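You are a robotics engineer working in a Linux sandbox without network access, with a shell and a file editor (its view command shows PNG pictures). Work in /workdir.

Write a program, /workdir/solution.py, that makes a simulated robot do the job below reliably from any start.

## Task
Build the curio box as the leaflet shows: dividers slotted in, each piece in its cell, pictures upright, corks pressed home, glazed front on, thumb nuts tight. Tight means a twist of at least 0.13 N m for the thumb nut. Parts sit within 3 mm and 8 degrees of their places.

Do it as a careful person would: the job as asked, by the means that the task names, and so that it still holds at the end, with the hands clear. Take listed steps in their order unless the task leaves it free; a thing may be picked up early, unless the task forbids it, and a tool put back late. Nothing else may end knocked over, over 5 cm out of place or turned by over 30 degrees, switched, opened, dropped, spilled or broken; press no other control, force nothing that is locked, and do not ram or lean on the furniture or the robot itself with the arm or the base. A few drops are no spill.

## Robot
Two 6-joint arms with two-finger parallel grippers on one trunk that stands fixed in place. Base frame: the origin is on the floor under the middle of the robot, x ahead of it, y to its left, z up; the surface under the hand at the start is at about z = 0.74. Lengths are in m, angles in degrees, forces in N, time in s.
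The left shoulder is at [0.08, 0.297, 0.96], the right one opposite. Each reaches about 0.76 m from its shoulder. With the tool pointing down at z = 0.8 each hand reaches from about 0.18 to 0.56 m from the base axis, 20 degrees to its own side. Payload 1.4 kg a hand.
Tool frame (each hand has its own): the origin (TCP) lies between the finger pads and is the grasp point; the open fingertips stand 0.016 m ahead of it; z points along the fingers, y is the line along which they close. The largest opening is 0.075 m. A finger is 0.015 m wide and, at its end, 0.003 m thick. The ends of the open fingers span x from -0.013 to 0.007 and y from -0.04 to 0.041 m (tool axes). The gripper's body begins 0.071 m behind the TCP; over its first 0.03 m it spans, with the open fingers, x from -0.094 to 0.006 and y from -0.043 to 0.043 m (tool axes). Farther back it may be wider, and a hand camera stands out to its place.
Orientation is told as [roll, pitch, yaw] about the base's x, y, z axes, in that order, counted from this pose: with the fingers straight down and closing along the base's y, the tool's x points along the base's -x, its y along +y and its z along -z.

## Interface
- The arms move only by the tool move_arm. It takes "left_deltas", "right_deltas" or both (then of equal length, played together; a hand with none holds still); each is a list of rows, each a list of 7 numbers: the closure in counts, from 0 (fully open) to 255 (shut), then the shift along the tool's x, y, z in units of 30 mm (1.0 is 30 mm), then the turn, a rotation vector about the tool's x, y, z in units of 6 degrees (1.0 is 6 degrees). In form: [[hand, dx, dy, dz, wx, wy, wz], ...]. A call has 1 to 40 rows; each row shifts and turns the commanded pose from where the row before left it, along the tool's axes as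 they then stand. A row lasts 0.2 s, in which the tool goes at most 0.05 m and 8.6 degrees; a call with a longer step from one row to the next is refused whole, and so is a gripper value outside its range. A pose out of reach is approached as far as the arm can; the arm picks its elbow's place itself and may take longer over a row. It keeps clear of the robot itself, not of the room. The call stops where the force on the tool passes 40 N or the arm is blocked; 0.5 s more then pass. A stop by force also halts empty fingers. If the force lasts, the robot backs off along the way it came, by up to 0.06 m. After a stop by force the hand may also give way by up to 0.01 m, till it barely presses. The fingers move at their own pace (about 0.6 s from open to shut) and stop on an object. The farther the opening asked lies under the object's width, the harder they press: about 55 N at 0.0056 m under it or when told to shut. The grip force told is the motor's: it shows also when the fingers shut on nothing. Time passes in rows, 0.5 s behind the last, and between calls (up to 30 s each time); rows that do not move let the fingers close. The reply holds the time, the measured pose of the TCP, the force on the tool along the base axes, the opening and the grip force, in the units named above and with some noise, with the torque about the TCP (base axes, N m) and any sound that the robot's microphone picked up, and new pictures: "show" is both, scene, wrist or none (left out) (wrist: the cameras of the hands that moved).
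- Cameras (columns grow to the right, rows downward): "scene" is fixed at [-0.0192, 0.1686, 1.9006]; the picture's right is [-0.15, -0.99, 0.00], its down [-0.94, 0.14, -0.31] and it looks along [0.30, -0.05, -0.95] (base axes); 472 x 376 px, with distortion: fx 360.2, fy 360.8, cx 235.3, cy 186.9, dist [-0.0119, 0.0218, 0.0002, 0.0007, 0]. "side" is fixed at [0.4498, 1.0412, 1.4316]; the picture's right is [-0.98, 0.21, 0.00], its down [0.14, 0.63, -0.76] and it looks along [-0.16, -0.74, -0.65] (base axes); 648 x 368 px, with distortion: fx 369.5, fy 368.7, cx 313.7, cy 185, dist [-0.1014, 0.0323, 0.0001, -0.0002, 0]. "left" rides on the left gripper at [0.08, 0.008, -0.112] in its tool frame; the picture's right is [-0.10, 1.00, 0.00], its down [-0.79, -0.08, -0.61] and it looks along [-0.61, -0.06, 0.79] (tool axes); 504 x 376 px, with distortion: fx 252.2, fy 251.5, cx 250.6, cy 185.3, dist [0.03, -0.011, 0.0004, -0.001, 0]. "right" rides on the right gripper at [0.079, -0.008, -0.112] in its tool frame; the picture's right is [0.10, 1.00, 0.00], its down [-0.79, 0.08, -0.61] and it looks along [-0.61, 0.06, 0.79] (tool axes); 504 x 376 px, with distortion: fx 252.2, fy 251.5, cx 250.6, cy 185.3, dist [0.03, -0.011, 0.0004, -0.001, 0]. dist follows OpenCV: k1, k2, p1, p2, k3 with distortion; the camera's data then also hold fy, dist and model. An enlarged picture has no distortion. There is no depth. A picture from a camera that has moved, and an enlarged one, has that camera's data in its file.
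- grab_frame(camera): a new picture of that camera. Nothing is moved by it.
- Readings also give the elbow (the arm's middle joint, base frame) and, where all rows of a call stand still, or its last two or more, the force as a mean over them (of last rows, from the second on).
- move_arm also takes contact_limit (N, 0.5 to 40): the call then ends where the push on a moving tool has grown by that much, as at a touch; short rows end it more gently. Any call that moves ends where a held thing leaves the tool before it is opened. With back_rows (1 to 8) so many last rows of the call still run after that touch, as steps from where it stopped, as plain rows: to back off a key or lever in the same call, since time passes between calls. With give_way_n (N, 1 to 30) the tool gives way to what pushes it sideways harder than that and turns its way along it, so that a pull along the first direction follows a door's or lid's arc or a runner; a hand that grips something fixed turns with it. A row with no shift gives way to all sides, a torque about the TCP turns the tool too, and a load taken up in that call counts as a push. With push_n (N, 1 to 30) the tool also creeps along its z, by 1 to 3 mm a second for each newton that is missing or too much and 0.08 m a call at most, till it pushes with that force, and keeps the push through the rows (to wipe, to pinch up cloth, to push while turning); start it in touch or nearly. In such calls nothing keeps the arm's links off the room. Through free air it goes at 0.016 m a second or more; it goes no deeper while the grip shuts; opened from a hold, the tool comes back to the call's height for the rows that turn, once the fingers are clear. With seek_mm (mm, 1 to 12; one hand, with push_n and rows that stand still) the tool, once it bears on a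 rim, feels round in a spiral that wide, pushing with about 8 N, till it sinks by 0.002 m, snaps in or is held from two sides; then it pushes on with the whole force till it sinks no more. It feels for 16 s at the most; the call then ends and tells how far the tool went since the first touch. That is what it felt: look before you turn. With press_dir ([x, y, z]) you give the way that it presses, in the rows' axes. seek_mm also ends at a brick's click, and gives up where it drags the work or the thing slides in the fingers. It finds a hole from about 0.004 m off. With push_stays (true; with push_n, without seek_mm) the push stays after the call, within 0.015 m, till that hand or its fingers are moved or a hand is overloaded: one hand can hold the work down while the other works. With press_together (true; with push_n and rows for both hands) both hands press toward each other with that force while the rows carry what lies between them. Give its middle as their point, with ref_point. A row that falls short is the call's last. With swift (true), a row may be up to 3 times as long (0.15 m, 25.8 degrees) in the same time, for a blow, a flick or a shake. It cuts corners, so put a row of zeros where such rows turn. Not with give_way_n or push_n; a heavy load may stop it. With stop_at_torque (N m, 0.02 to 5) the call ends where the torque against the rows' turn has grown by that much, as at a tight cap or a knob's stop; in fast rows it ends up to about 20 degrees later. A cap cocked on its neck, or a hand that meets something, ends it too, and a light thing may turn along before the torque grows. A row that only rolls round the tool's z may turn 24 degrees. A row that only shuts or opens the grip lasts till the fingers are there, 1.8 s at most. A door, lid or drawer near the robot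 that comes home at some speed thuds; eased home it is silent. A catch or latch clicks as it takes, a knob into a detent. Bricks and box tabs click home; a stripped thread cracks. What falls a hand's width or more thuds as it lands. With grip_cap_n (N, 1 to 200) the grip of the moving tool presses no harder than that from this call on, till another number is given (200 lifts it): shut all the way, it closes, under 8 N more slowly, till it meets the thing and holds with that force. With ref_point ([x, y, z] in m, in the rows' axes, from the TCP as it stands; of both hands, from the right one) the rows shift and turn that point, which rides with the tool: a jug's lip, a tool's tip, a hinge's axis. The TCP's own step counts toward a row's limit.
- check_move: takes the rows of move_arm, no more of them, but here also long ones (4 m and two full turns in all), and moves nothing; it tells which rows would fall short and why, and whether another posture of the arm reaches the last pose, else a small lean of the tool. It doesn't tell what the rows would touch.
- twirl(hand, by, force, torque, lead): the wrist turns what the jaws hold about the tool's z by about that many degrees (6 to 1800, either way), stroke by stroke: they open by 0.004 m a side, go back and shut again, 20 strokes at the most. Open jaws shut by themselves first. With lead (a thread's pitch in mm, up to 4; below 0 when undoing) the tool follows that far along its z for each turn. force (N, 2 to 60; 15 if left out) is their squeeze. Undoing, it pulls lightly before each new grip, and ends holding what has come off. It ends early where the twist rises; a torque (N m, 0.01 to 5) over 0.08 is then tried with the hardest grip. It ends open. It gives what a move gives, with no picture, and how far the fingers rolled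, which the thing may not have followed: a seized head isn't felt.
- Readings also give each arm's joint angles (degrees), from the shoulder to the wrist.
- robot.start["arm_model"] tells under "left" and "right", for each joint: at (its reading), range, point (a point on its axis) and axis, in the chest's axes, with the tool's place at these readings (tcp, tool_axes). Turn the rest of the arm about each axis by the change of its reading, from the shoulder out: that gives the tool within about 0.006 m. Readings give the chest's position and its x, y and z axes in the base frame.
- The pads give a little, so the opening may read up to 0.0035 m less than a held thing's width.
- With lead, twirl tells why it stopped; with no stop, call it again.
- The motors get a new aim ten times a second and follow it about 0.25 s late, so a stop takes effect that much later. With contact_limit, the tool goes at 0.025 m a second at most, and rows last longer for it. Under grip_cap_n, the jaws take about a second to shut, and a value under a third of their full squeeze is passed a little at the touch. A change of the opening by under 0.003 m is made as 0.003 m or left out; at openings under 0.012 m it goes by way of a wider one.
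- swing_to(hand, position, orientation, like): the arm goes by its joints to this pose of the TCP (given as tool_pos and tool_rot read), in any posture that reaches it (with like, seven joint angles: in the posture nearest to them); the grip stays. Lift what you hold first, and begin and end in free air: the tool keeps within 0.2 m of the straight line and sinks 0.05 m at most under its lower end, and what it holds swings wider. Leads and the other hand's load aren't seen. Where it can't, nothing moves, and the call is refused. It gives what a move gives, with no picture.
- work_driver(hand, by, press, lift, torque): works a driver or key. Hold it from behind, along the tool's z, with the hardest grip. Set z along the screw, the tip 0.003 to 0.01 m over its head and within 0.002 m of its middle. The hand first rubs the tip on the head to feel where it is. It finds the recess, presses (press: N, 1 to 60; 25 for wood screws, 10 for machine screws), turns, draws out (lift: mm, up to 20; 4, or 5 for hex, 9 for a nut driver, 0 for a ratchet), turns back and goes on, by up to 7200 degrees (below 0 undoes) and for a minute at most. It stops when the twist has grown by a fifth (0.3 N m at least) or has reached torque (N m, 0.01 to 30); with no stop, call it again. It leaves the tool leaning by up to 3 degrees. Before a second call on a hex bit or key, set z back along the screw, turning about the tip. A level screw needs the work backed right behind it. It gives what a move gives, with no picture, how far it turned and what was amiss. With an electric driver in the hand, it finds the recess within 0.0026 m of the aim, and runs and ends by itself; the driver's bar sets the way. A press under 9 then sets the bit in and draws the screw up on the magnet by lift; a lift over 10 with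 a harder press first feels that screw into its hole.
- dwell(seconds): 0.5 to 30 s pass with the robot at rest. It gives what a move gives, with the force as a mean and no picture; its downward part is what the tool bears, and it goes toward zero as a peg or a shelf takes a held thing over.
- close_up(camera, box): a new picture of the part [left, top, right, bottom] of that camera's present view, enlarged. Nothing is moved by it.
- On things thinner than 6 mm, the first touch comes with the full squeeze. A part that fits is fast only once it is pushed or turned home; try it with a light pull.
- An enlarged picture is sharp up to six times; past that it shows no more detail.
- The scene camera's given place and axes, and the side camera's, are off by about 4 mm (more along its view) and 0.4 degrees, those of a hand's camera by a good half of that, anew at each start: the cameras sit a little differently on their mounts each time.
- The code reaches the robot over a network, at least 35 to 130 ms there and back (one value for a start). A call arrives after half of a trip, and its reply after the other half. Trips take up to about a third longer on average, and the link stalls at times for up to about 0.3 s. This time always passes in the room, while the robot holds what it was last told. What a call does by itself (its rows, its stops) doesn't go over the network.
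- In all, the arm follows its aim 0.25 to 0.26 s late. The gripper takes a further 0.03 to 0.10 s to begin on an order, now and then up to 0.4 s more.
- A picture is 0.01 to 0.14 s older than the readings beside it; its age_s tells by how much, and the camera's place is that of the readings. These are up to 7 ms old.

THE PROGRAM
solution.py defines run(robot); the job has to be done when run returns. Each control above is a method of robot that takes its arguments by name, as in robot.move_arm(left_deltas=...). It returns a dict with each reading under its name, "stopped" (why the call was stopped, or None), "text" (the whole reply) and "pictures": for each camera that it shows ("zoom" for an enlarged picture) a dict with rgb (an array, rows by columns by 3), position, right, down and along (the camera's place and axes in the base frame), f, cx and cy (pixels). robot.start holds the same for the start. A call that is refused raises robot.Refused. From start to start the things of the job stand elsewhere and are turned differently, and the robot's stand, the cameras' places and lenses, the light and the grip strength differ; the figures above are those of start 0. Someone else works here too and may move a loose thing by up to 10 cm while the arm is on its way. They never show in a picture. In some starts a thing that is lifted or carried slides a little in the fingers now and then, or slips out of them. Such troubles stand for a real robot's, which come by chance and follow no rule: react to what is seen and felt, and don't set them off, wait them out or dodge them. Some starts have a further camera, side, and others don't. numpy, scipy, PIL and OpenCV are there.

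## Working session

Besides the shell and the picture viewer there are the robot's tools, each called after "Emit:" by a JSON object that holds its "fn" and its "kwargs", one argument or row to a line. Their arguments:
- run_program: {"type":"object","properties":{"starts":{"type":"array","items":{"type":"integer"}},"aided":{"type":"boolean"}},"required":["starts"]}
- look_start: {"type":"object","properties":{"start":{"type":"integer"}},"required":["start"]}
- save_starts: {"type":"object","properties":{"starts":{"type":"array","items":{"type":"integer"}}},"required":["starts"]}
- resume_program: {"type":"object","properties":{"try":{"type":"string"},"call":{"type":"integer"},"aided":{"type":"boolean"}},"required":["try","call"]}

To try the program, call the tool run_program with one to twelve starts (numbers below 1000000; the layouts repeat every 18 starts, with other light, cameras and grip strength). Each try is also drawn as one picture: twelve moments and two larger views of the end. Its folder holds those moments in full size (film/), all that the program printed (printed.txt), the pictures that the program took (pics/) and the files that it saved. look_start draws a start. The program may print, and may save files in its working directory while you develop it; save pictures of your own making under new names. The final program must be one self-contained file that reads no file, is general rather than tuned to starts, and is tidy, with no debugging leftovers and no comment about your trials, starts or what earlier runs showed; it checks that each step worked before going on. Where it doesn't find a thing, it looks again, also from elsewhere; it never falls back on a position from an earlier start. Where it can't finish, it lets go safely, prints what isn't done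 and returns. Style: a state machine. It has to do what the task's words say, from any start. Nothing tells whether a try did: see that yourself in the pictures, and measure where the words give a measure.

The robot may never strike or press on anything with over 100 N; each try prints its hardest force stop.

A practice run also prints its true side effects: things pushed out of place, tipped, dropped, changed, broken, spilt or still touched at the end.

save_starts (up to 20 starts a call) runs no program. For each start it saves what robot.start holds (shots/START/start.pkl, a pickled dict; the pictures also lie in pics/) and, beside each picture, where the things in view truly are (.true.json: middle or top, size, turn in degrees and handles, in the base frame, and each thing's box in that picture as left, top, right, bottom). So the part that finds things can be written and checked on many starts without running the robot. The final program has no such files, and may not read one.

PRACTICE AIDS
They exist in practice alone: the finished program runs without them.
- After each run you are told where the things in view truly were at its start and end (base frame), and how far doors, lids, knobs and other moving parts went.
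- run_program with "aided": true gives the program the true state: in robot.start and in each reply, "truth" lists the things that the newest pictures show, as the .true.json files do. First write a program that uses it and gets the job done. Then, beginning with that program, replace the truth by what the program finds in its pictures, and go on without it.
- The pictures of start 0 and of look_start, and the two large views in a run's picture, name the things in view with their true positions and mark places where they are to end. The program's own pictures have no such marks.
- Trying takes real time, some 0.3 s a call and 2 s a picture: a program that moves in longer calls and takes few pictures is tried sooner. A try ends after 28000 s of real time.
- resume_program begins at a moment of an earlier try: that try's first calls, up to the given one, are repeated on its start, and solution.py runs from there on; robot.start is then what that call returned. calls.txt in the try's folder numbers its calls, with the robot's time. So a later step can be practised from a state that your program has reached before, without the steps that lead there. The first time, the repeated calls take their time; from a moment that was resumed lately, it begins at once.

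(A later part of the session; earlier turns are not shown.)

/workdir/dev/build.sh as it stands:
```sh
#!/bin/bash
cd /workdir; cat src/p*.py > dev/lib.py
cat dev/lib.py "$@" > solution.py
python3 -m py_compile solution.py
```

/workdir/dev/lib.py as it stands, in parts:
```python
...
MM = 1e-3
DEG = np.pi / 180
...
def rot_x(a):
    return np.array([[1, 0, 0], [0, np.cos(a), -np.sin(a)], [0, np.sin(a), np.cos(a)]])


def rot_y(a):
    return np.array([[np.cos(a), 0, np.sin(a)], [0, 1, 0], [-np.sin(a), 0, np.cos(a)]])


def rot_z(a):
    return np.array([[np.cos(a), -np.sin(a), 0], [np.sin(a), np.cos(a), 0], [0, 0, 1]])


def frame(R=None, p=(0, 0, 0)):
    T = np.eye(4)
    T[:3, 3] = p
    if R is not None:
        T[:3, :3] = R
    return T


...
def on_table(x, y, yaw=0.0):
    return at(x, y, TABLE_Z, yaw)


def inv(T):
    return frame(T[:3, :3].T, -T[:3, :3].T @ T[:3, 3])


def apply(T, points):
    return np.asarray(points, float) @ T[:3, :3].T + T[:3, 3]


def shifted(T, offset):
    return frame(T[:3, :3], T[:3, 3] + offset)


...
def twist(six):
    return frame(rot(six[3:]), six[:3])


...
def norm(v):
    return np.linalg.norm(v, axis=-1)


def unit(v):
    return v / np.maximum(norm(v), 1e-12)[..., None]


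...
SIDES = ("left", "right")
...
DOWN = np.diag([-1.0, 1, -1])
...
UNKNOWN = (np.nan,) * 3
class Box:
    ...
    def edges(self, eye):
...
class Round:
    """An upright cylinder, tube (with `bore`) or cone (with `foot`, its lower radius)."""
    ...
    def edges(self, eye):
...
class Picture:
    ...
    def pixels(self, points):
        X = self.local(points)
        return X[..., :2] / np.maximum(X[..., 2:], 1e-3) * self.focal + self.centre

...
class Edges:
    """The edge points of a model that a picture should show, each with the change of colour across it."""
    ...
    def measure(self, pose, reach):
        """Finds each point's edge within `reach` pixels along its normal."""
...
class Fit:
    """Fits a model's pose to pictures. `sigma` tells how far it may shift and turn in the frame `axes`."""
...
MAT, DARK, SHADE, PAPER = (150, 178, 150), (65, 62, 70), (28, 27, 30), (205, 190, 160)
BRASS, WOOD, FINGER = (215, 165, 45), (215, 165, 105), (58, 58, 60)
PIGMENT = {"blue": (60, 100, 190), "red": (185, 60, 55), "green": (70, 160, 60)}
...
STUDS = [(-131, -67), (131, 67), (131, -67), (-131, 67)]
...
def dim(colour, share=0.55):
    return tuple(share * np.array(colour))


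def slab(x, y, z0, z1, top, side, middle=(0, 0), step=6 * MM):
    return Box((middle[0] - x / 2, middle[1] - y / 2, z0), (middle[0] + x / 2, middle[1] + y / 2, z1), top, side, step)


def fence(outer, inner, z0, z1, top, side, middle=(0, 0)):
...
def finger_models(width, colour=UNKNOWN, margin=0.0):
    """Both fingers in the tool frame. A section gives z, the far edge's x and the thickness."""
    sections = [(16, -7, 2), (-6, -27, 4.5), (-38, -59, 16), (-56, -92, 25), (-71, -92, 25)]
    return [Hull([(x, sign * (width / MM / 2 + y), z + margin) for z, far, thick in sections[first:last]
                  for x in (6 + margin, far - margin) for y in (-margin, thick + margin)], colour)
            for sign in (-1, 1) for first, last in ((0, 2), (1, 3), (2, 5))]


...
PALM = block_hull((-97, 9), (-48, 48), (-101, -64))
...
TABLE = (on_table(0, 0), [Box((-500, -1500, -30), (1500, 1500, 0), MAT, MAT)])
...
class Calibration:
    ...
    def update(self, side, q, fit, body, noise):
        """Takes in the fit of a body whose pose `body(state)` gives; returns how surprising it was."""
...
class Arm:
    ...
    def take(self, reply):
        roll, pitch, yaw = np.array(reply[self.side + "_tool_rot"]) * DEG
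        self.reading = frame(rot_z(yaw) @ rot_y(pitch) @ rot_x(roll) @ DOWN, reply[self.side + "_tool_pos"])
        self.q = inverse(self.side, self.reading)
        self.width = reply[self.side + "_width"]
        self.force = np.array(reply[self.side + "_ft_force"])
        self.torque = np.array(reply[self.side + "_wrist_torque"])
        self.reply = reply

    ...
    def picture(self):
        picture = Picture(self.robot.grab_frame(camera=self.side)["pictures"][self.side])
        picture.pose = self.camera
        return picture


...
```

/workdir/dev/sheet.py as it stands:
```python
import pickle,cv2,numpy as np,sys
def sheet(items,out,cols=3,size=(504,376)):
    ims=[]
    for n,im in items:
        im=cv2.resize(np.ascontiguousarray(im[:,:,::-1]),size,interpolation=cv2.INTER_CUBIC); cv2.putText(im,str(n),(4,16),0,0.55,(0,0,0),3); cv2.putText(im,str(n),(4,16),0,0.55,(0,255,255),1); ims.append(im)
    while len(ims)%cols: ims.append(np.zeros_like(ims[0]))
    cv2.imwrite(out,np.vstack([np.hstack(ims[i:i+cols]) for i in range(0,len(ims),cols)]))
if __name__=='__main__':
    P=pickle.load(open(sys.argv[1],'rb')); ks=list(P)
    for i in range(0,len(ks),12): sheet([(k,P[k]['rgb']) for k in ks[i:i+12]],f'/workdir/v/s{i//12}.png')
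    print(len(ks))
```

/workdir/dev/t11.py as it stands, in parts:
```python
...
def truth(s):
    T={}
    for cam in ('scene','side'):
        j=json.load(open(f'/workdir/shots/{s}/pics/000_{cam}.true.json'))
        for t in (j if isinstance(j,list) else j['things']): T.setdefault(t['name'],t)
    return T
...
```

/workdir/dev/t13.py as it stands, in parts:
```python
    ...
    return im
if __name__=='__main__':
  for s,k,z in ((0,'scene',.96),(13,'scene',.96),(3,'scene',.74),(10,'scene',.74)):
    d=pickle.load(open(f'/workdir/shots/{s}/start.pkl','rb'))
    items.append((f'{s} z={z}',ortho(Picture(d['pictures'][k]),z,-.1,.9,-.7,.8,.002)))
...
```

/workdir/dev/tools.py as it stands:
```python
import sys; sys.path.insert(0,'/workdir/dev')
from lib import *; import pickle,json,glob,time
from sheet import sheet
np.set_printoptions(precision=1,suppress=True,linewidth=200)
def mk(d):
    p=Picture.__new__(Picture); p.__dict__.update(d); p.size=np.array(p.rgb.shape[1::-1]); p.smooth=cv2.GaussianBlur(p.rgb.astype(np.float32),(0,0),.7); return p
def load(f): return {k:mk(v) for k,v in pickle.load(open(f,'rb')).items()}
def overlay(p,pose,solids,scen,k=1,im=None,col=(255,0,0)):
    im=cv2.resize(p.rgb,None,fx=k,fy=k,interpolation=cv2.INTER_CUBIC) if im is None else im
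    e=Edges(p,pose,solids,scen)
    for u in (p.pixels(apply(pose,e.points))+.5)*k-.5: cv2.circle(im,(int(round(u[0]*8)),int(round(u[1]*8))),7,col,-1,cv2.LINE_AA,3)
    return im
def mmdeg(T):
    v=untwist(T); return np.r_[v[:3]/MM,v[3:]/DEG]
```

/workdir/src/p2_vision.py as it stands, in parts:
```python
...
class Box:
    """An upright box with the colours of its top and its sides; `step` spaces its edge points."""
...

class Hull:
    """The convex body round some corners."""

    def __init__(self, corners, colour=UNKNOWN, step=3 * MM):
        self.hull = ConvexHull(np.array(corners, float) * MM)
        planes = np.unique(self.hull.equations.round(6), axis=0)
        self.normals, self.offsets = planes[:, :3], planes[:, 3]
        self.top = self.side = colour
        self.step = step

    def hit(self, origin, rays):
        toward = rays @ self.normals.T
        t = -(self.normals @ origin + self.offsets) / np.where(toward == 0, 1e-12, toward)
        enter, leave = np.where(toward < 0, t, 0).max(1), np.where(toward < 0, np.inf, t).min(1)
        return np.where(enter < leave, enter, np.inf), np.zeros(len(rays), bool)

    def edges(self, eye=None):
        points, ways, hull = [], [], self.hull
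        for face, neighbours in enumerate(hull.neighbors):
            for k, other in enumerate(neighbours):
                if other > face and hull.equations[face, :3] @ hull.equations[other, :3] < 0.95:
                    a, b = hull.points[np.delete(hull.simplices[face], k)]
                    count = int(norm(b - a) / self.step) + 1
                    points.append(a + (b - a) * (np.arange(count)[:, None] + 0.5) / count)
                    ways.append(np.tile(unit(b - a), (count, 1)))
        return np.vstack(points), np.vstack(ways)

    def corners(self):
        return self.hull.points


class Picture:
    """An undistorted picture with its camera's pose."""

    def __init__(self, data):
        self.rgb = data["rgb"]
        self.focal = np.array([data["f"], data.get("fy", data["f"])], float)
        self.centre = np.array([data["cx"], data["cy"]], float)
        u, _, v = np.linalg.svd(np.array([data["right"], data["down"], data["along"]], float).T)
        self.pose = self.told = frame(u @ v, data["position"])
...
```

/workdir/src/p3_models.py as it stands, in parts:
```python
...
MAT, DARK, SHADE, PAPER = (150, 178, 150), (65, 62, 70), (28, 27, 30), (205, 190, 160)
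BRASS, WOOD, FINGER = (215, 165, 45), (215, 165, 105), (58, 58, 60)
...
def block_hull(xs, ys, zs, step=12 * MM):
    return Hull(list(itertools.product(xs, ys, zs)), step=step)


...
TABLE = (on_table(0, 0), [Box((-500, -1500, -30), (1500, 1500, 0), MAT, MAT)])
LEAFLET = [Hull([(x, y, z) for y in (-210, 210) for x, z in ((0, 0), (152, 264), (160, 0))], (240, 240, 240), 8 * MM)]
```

View /workdir/v/s0.png

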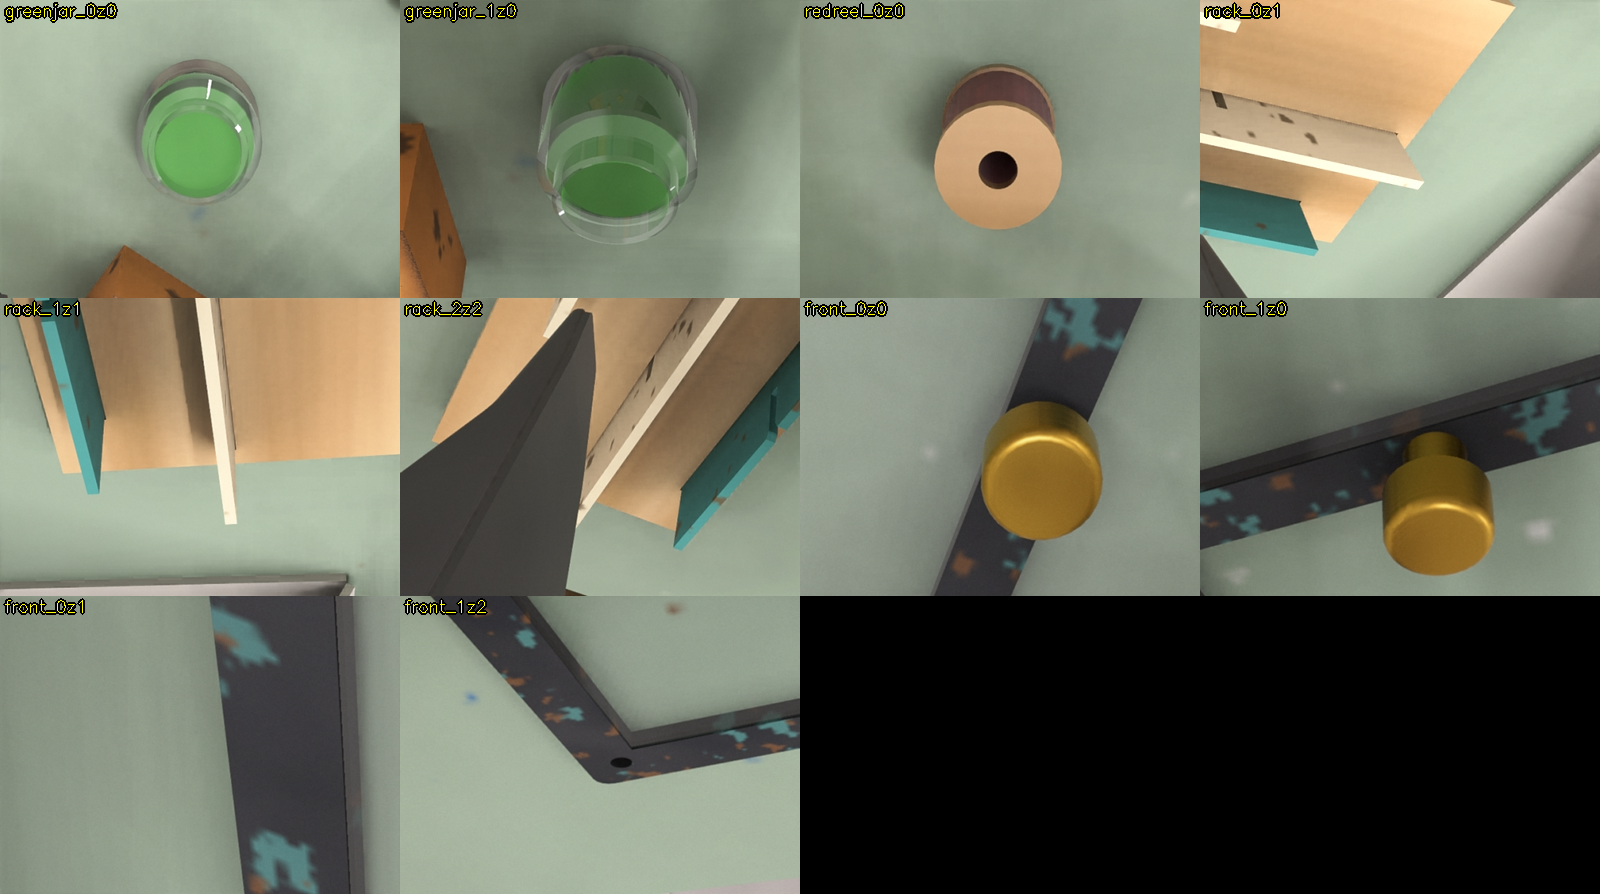

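```bash
cd /workdir/dev; cat >> tools.py <<'E'
from scipy.optimize import least_squares
def bundle(fn,G,free,groups,widths=(8,5,3,2,2),gs=2.0):
    """groups: [pictures,pose,scenery,sigma(6)] ; poses are updated in place"""
    G=dict(G); G0=dict(G); P0=[g[1] for g in groups]; x=np.zeros(len(free)+6*len(groups)); n=len(free)
    par=lambda x:{**G0,**{k:G0[k]+x[i] for i,k in enumerate(free)}}
    pose=lambda x,i:P0[i]@twist(x[n+6*i:n+6*i+6]*np.array(groups[i][3]))
    for w in widths:
        S=fn(par(x)); E=[]
        for i,g in enumerate(groups):
            for p in g[0]:
                e=Edges(p,pose(x,i),S,g[2])
                if len(e.points): e.measure(pose(x,i),w); E.append((i,e))
        def res(x):
            S=fn(par(x)); out=[]
            for i,e in E:
                T=pose(x,i); pts=np.vstack([s.edges(apply(inv(T),e.picture.pose[:3,3]))[0] for s in S])[e.index]
                out.append(((e.found-e.picture.pixels(apply(T,pts)))*e.normals).sum(1)*np.sqrt(e.weight))
            return np.concatenate(out)
        for it in range(3):
            r=res(x); J=np.array([res(x+1e-3*d)-r for d in np.eye(len(x))]).T/1e-3
            W=1/(1+(r/(.25*w+.2))**2)**2; pr=np.r_[np.full(n,gs**-2),np.ones(len(x)-n)]
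            x=x-np.linalg.solve(J.T@(J*W[:,None])+np.diag(pr),J.T@(W*r)+pr*x)
    for i,g in enumerate(groups): g[1]=pose(x,i)
    G=par(x); print({k:round(float(G[k]),2) for k in free},'inl',np.mean(np.abs(r)<1).round(2),len(r)); return G
E
cat > t14.py <<'E'
from tools import *
P=load('../runs/010_start11/pics.pkl'); T,st=pickle.load(open('../runs/010_start11/truth.pkl','rb'))
tp=lambda n,i=0:on_table(*T[n][i]['centre'][:2],T[n][i]['yaw']*DEG)
items=[]; sig=[.002,.002,.001,.003,.003,.01]
def do(name,truth,fn,G,free,views,zs,show):
    groups=[]
    for k in views:
        ps=[P[f'{name}_{k}z{j}'] for j in zs]; scen=[TABLE,(ps[0].tool,finger_models(.075,UNKNOWN,2)+[PALM])]
        if len(zs)>1: ps=[P[f'{name}_{k}']]+ps
        f=Fit(ps,truth,fn(G),scen,[.004,.004,.001,.003,.003,.02],reach=30 if len(zs)==1 else 6,rounds=(10,8,6))
        groups.append([ps,f.pose,scen,sig])
    G=bundle(fn,G,free,groups)
    for g in groups: print('  ',mmdeg(inv(truth)@g[1]))
    for k,j in show: g=groups[k]; items.append((name,overlay(g[0][j],g[1],fn(G),g[2])))
GL=(120,135,120); PG=PIGMENT['green']
def jar(g): return [Round(0,0,g['r'],g['z0'],g['z1'],(90,165,80),(70,120,65),count=48)]
do('greenjar',tp('green pigment jar'),jar,dict(r=12,z0=2,z1=13),['r','z0','z1'],(0,1,2),(0,),[(0,0),(1,0),(2,0)])
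def reel(g): return [Round(0,0,g['r'],g['z1'],g['h'],(220,175,130),(150,115,75),bore=g['b'],count=48),Round(0,0,g['t'],g['z0'],g['z1'],(20,10,10),(90,45,50),count=48),Round(0,0,g['r'],0,g['z0'],(190,150,110),(150,115,75),count=48)]
do('redreel',tp('red cotton reel'),reel,dict(r=12.5,h=30,z1=27.5,z0=2.5,t=11.8,b=4),['r','z1','z0','t','b'],(0,1),(0,),[(1,0)])
def front(g): return fence((g['L'],g['W']),(g['l'],g['w']),0,g['t'],DARK,dim(DARK,.8))+[slab(g['b'],g['w'],0,g['t'],DARK,dim(DARK,.8)),Round(0,0,g['kr'],g['k0'],g['k1'],BRASS,dim(BRASS,.7),count=48),Round(0,0,g['sr'],g['t'],g['k0'],BRASS,dim(BRASS,.5))]+[Round(x,y,g['hr'],g['t'],g['t']+.05,(10,10,10),(10,10,10),count=12) for x,y in STUDS]
do('front',tp('glazed front'),front,dict(L=285,W=157,l=251,w=123,t=5.2,b=13,kr=10.5,k0=14,k1=26,sr=5,hr=3.2),['l','w','t','b','kr','k0','k1','sr','hr'],(0,1,2),(0,1,2),[(1,0),(1,1),(1,3)])
def rack(g): return [slab(g['L'],g['W'],0,g['h'],(235,185,130),(170,125,75),(0,g['y']),5*MM),slab(258,3,5,40,(70,170,170),(30,110,110),step=5*MM)]+[slab(130,3,5,40,(250,240,210),(190,175,145),m,5*MM) for m in ((-80,-34),(80,-34),(0,-68))]
do('rack',tp('long divider'),rack,dict(L=304,W=100,h=14,y=-34),['L','W','h','y'],(0,1,2),(0,1,2),[(0,0)])
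sheet(items,'../v/s0.png',4,(400,298))
E
python3 t14.py
```

```text
{'r': 11.97, 'z0': 0.3, 'z1': 13.78} inl 0.91 234
   [-2.  -2.2  1.6  0.  -0.   0. ]
   [-2.  -2.5  2.4  0.1  0.1  0. ]
   [-2.6 -1.7  1.6 -0.   0.   0. ]Traceback (most recent call last):
  File "/workdir/dev/t14.py", line 19, in <module>
    do('redreel',tp('red cotton reel'),reel,dict(r=12.5,h=30,z1=27.5,z0=2.5,t=11.8,b=4),['r','z1','z0','t','b'],(0,1),(0,),[(1,0)])
    ~~^^^^^^^^^^^^^^^^^^^^^^^^^^^^^^^^^^^^^^^^^^^^^^^^^^^^^^^^^^^^^^^^^^^^^^^^^^^^^^^^^^^^^^^^^^^^^^^^^^^^^^^^^^^^^^^^^^^^^^^^^^^^^
  File "/workdir/dev/t14.py", line 12, in do
    G=bundle(fn,G,free,groups)
  File "/workdir/dev/tools.py", line 25, in bundle
    e=Edges(p,pose(x,i),S,g[2])
  File "/workdir/dev/lib.py", line 356, in __init__
    outlines = [solid.edges(apply(inv(pose), eye)) for solid in solids]
                ~~~~~~~~~~~^^^^^^^^^^^^^^^^^^^^^^^
  File "/workdir/dev/lib.py", line 247, in edges
    rims = [(self.radius, self.z1)] + [(self.bore, self.z1)] * (self.bore > 0)
                                      ~~~~~~~~~~~~~~~~~~~~~~~^~~~~~~~~~~~~~~~~
TypeError: can't multiply sequence by non-int of type 'numpy.bool'
```

View /workdir/v/s0.png

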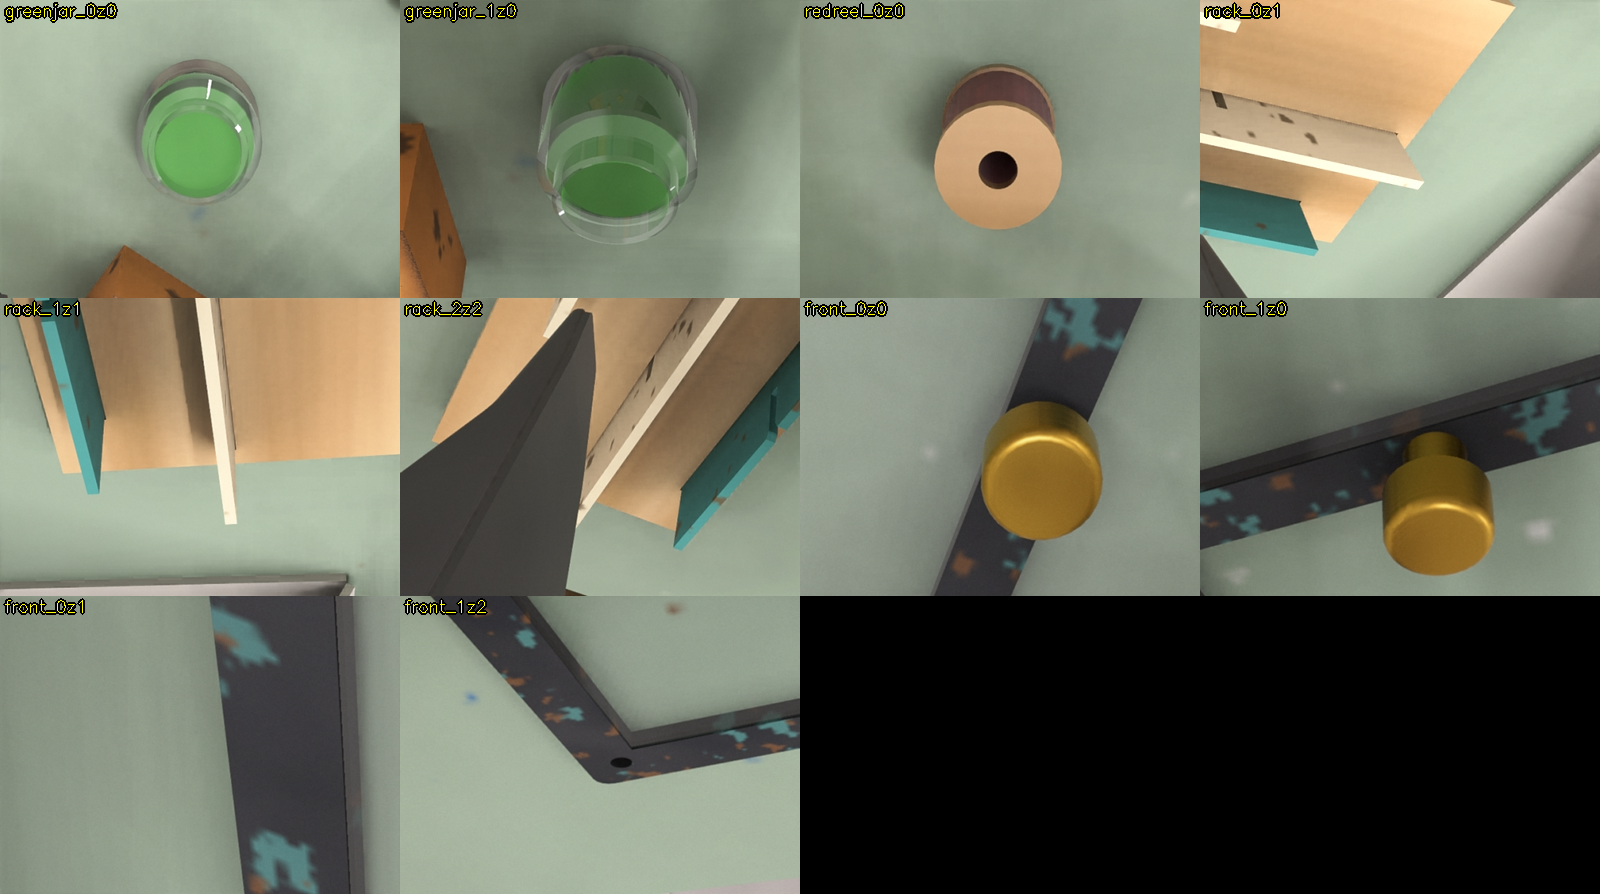

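```bash
cd /workdir; sed -i 's/\* (self.bore > 0)/* bool(self.bore)/' src/p2_vision.py; dev/build.sh exp/common.py exp/e2.py; cd dev; rm ../v/s0.png; python3 t14.py
```

```text
{'r': 11.97, 'z0': 0.3, 'z1': 13.78} inl 0.91 234
   [-2.  -2.2  1.6  0.  -0.   0. ]
   [-2.  -2.5  2.4  0.1  0.1  0. ]
   [-2.6 -1.7  1.6 -0.   0.   0. ]
{'r': 12.78, 'z1': 26.94, 'z0': 3.1, 't': 12.1, 'b': 3.92} inl 0.99 402
   [-0.5 -3.1  1.4 -0.   0.1 -0. ]
   [ 0.5 -3.7  1.3 -0.   0.1 -0. ]
{'l': 249.87, 'w': 122.93, 't': 5.89, 'b': 14.12, 'kr': 9.89, 'k0': 15.75, 'k1': 25.51, 'sr': 5.85, 'hr': 3.18} inl 0.95 1172
   [-6.8 -3.  -0.9 -0.4  0.7 -0.4]
   [-6.3 -3.9  0.5 -0.5  0.7 -0.4]
   [-6.1 -2.7 -0.6 -0.3  0.6 -0.3]
{'L': 304.84, 'W': 96.41, 'h': 13.67, 'y': -34.01} inl 0.98 1869
   [ 8.7 -3.1 -5.1 -0.6 -0.5 -0.5]
   [ 6.3 -3.2 -4.2 -0.2 -0.5 -0.3]
   [ 7.9 -3.1 -4.4 -0.3 -0.6 -0.1]
```

```bash
cd /workdir; python3 - <<'E'
s=open('src/p2_vision.py').read()
a=s.index('class Hull:'); b=s.index('class Picture:')
s=s[:a]+'''class Hull:
    """A convex body with eight corners, in the order of a box's."""

    def __init__(self, corners, colour=UNKNOWN, step=3 * MM):
        self.points = np.array(corners, float) * MM
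        planes = np.unique(ConvexHull(self.points).equations.round(6), axis=0)
        self.normals, self.offsets = planes[:, :3], planes[:, 3]
        self.top = self.side = colour
        self.step = step

    def hit(self, origin, rays):
        toward = rays @ self.normals.T
        t = -(self.normals @ origin + self.offsets) / np.where(toward == 0, 1e-12, toward)
        enter, leave = np.where(toward < 0, t, 0).max(1), np.where(toward < 0, np.inf, t).min(1)
        return np.where(enter < leave, enter, np.inf), np.zeros(len(rays), bool)

    def edges(self, eye=None):
        points, ways = [], []
        for a, b in (self.points[[i, i | bit]] for i in range(8) for bit in (1, 2, 4) if not i & bit):
            count = int(norm(b - a) / self.step) + 1
            points.append(a + (b - a) * (np.arange(count)[:, None] + 0.5) / count)
            ways.append(np.tile(unit(b - a), (count, 1)))
        return np.vstack(points), np.vstack(ways)

    def corners(self):
        return self.points


'''+s[b:]
open('src/p2_vision.py','w').write(s)
s=open('src/p3_models.py').read()
s=s.replace("for x, z in ((0, 0), (152, 264), (160, 0))]","for x, z in ((0, 0), (152, 264), (160, 0), (155, 264))]")
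open('src/p3_models.py','w').write(s)
E
dev/build.sh exp/common.py exp/e2.py; cd dev; cat > t15.py <<'E'
from tools import *
ZS=[16,14,6,-4,-14,-26,-40]
G=dict(t0=1.6,t1=2.1,t2=2.7,t3=4.2,t4=7.2,t5=11.5,t6=17,f0=-5,f1=-8.5,f2=-15.6,f3=-25,f4=-34,f5=-45,f6=-61,z=16,y=0)
class H(Hull):
    def edges(s,eye=None):
        pts,ways=[],[]
        for a,b,n in [(s.points[i],s.points[i|bit],5 if bit==4 else 3 if bit==2 else 1) for i in range(8) for bit in (1,2,4) if not i&bit]:
            pts.append(a+(b-a)*(np.arange(n)[:,None]+.5)/n); ways.append(np.tile(unit(b-a),(n,1)))
        return np.vstack(pts),np.vstack(ways)
def fn(g):
    sec=[(g['z'] if i==0 else g['z']-2 if i==1 else z,4.5 if i==0 else 6,g[f'f{i}'],g[f't{i}']) for i,z in enumerate(ZS)]
    return [H([(x,sg*(37.5+g['y']+y),z) for z,n,f,t in pair for x in (n,f) for y in (0,t)],FINGER) for sg in (-1,1) for pair in zip(sec,sec[1:])]
groups=[]
BG=[(np.eye(4),[Box((-5000,-5000,400),(5000,5000,500),MAT,MAT)]),(np.eye(4),[PALM]+[block_hull((-92,6),(sg*36,sg*64),(-71,-39)) for sg in (-1,1)])]
for s in range(18):
    d=pickle.load(open(f'/workdir/shots/{s}/start.pkl','rb'))
    for side in SIDES:
        p=Picture(d['pictures'][side]); r,pi,y=np.radians(d[side+'_tool_rot']); p.pose=inv(frame(rot_z(y)@rot_y(pi)@rot_x(r)@DOWN,d[side+'_tool_pos']))@p.pose
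        f=Fit([p],np.eye(4),fn(G),BG,[.003]*3+[.004]*3,reach=14)
        if f.score>.4: groups.append([[p],f.pose,BG,[.003]*3+[.003]*3])
print(len(groups))
if __name__=='__main__':
    G=bundle(fn,G,[k for k in G if k not in('y',)],groups,widths=(4,3,2))
    D=np.array([mmdeg(g[1]) for g in groups]); print(D.mean(0),D.std(0))
    print([round(Fit(g[0],g[1],fn(G),BG,[.003]*3+[.004]*3).score,2) for g in groups])
    sheet([(i,overlay(groups[i][0][0],groups[i][1],fn(G),BG,3)[330:800,350:1150]) for i in (0,3)],'../v/s0.png',2,(800,470))
E
time python3 t15.py
```

```text
33
{'t0': 0.75, 't1': 1.93, 't2': 3.5, 't3': 5.13, 't4': 7.34, 't5': 12.55, 't6': 18.29, 'f0': -6.63, 'f1': -8.62, 'f2': -16.22, 'f3': -23.35, 'f4': -29.69, 'f5': -37.35, 'f6': -59.93, 'z': 16.3} inl 0.98 4051
[ 2.1 -0.2 -1.8  0.  -0.1 -0. ] [2.1 1.5 1.7 0.1 0.  0.1]
[np.float64(0.81), np.float64(0.98), np.float64(0.82), np.float64(0.79), np.float64(0.92), np.float64(1.0), np.float64(0.67), np.float64(0.92), np.float64(0.71), np.float64(0.96), np.float64(0.85), np.float64(0.93), np.float64(0.83), np.float64(0.96), np.float64(0.69), np.float64(0.98), np.float64(0.88), np.float64(0.98), np.float64(0.97), np.float64(0.93), np.float64(0.72), np.float64(0.92), np.float64(0.89), np.float64(0.89), np.float64(0.86), np.float64(0.96), np.float64(0.77), np.float64(0.89), np.float64(0.91), np.float64(0.98), np.float64(0.96), np.float64(0.77), np.float64(0.98)]
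real	2m9.415s
user	2m10.316s
sys	0m0.180s
```

```bash
cd /workdir/dev; cat > t16.py <<'E'
import t15
from t15 import *
G.update({'t0': 0.75, 't1': 1.93, 't2': 3.5, 't3': 5.13, 't4': 7.34, 't5': 12.55, 't6': 18.29, 'f0': -6.63, 'f1': -8.62, 'f2': -16.22, 'f3': -23.35, 'f4': -29.69, 'f5': -37.35, 'f6': -59.93, 'z': 16.3})
for g in groups: g[1]=Fit(g[0],g[1],fn(G),BG,[.003]*3+[.002]*3).pose
m=np.mean([g[1][:3,3] for g in groups],0)
for g in groups: g[1]=shifted(g[1],-m)
def fn2(g):
    sec=[(g['z'] if i==0 else g['z']-2 if i==1 else z,g['n']-1.5 if i==0 else g['n'],g[f'f{i}'],g[f't{i}']) for i,z in enumerate(ZS)]
    return [H([(x,sg*(37.5+g['y']+y),z) for z,n,f,t in pair for x in (n,f) for y in (0,t)],FINGER) for sg in (-1,1) for pair in zip(sec,sec[1:])]
G.update(y=.6,n=7)
for g in groups: g[3]=[.0002]*3+[.0003]*3
G=bundle(fn2,G,[k for k in G if k not in('n',)],groups[:20],widths=(4,3,2))
R=[Fit(g[0],g[1],fn2(G),BG,[.003]*3+[.002]*3) for g in groups]
D=np.array([mmdeg(f.pose) for f in R]); print(D.mean(0),D.std(0),np.mean([f.score for f in R]))
sheet([(i,overlay(groups[i][0][0],R[i].pose,fn2(G),BG,3)[330:800,350:1150]) for i in (1,3)],'../v/s0.png',2,(640,376))
E
time python3 t16.py
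```

```text
33
{'t0': 0.29, 't1': 2.0, 't2': 3.58, 't3': 5.23, 't4': 7.35, 't5': 12.55, 't6': 18.33, 'f0': -5.91, 'f1': -7.66, 'f2': -15.21, 'f3': -22.41, 'f4': -28.87, 'f5': -36.19, 'f6': -59.27, 'z': 16.32, 'y': 0.53} inl 0.98 2470
[ 0.1 -0.2 -0.2  0.  -0.  -0. ] [2.1 1.5 2.  0.1 0.  0. ] 0.8797701287672581
real	0m53.749s
user	0m54.722s
sys	0m0.111s
```

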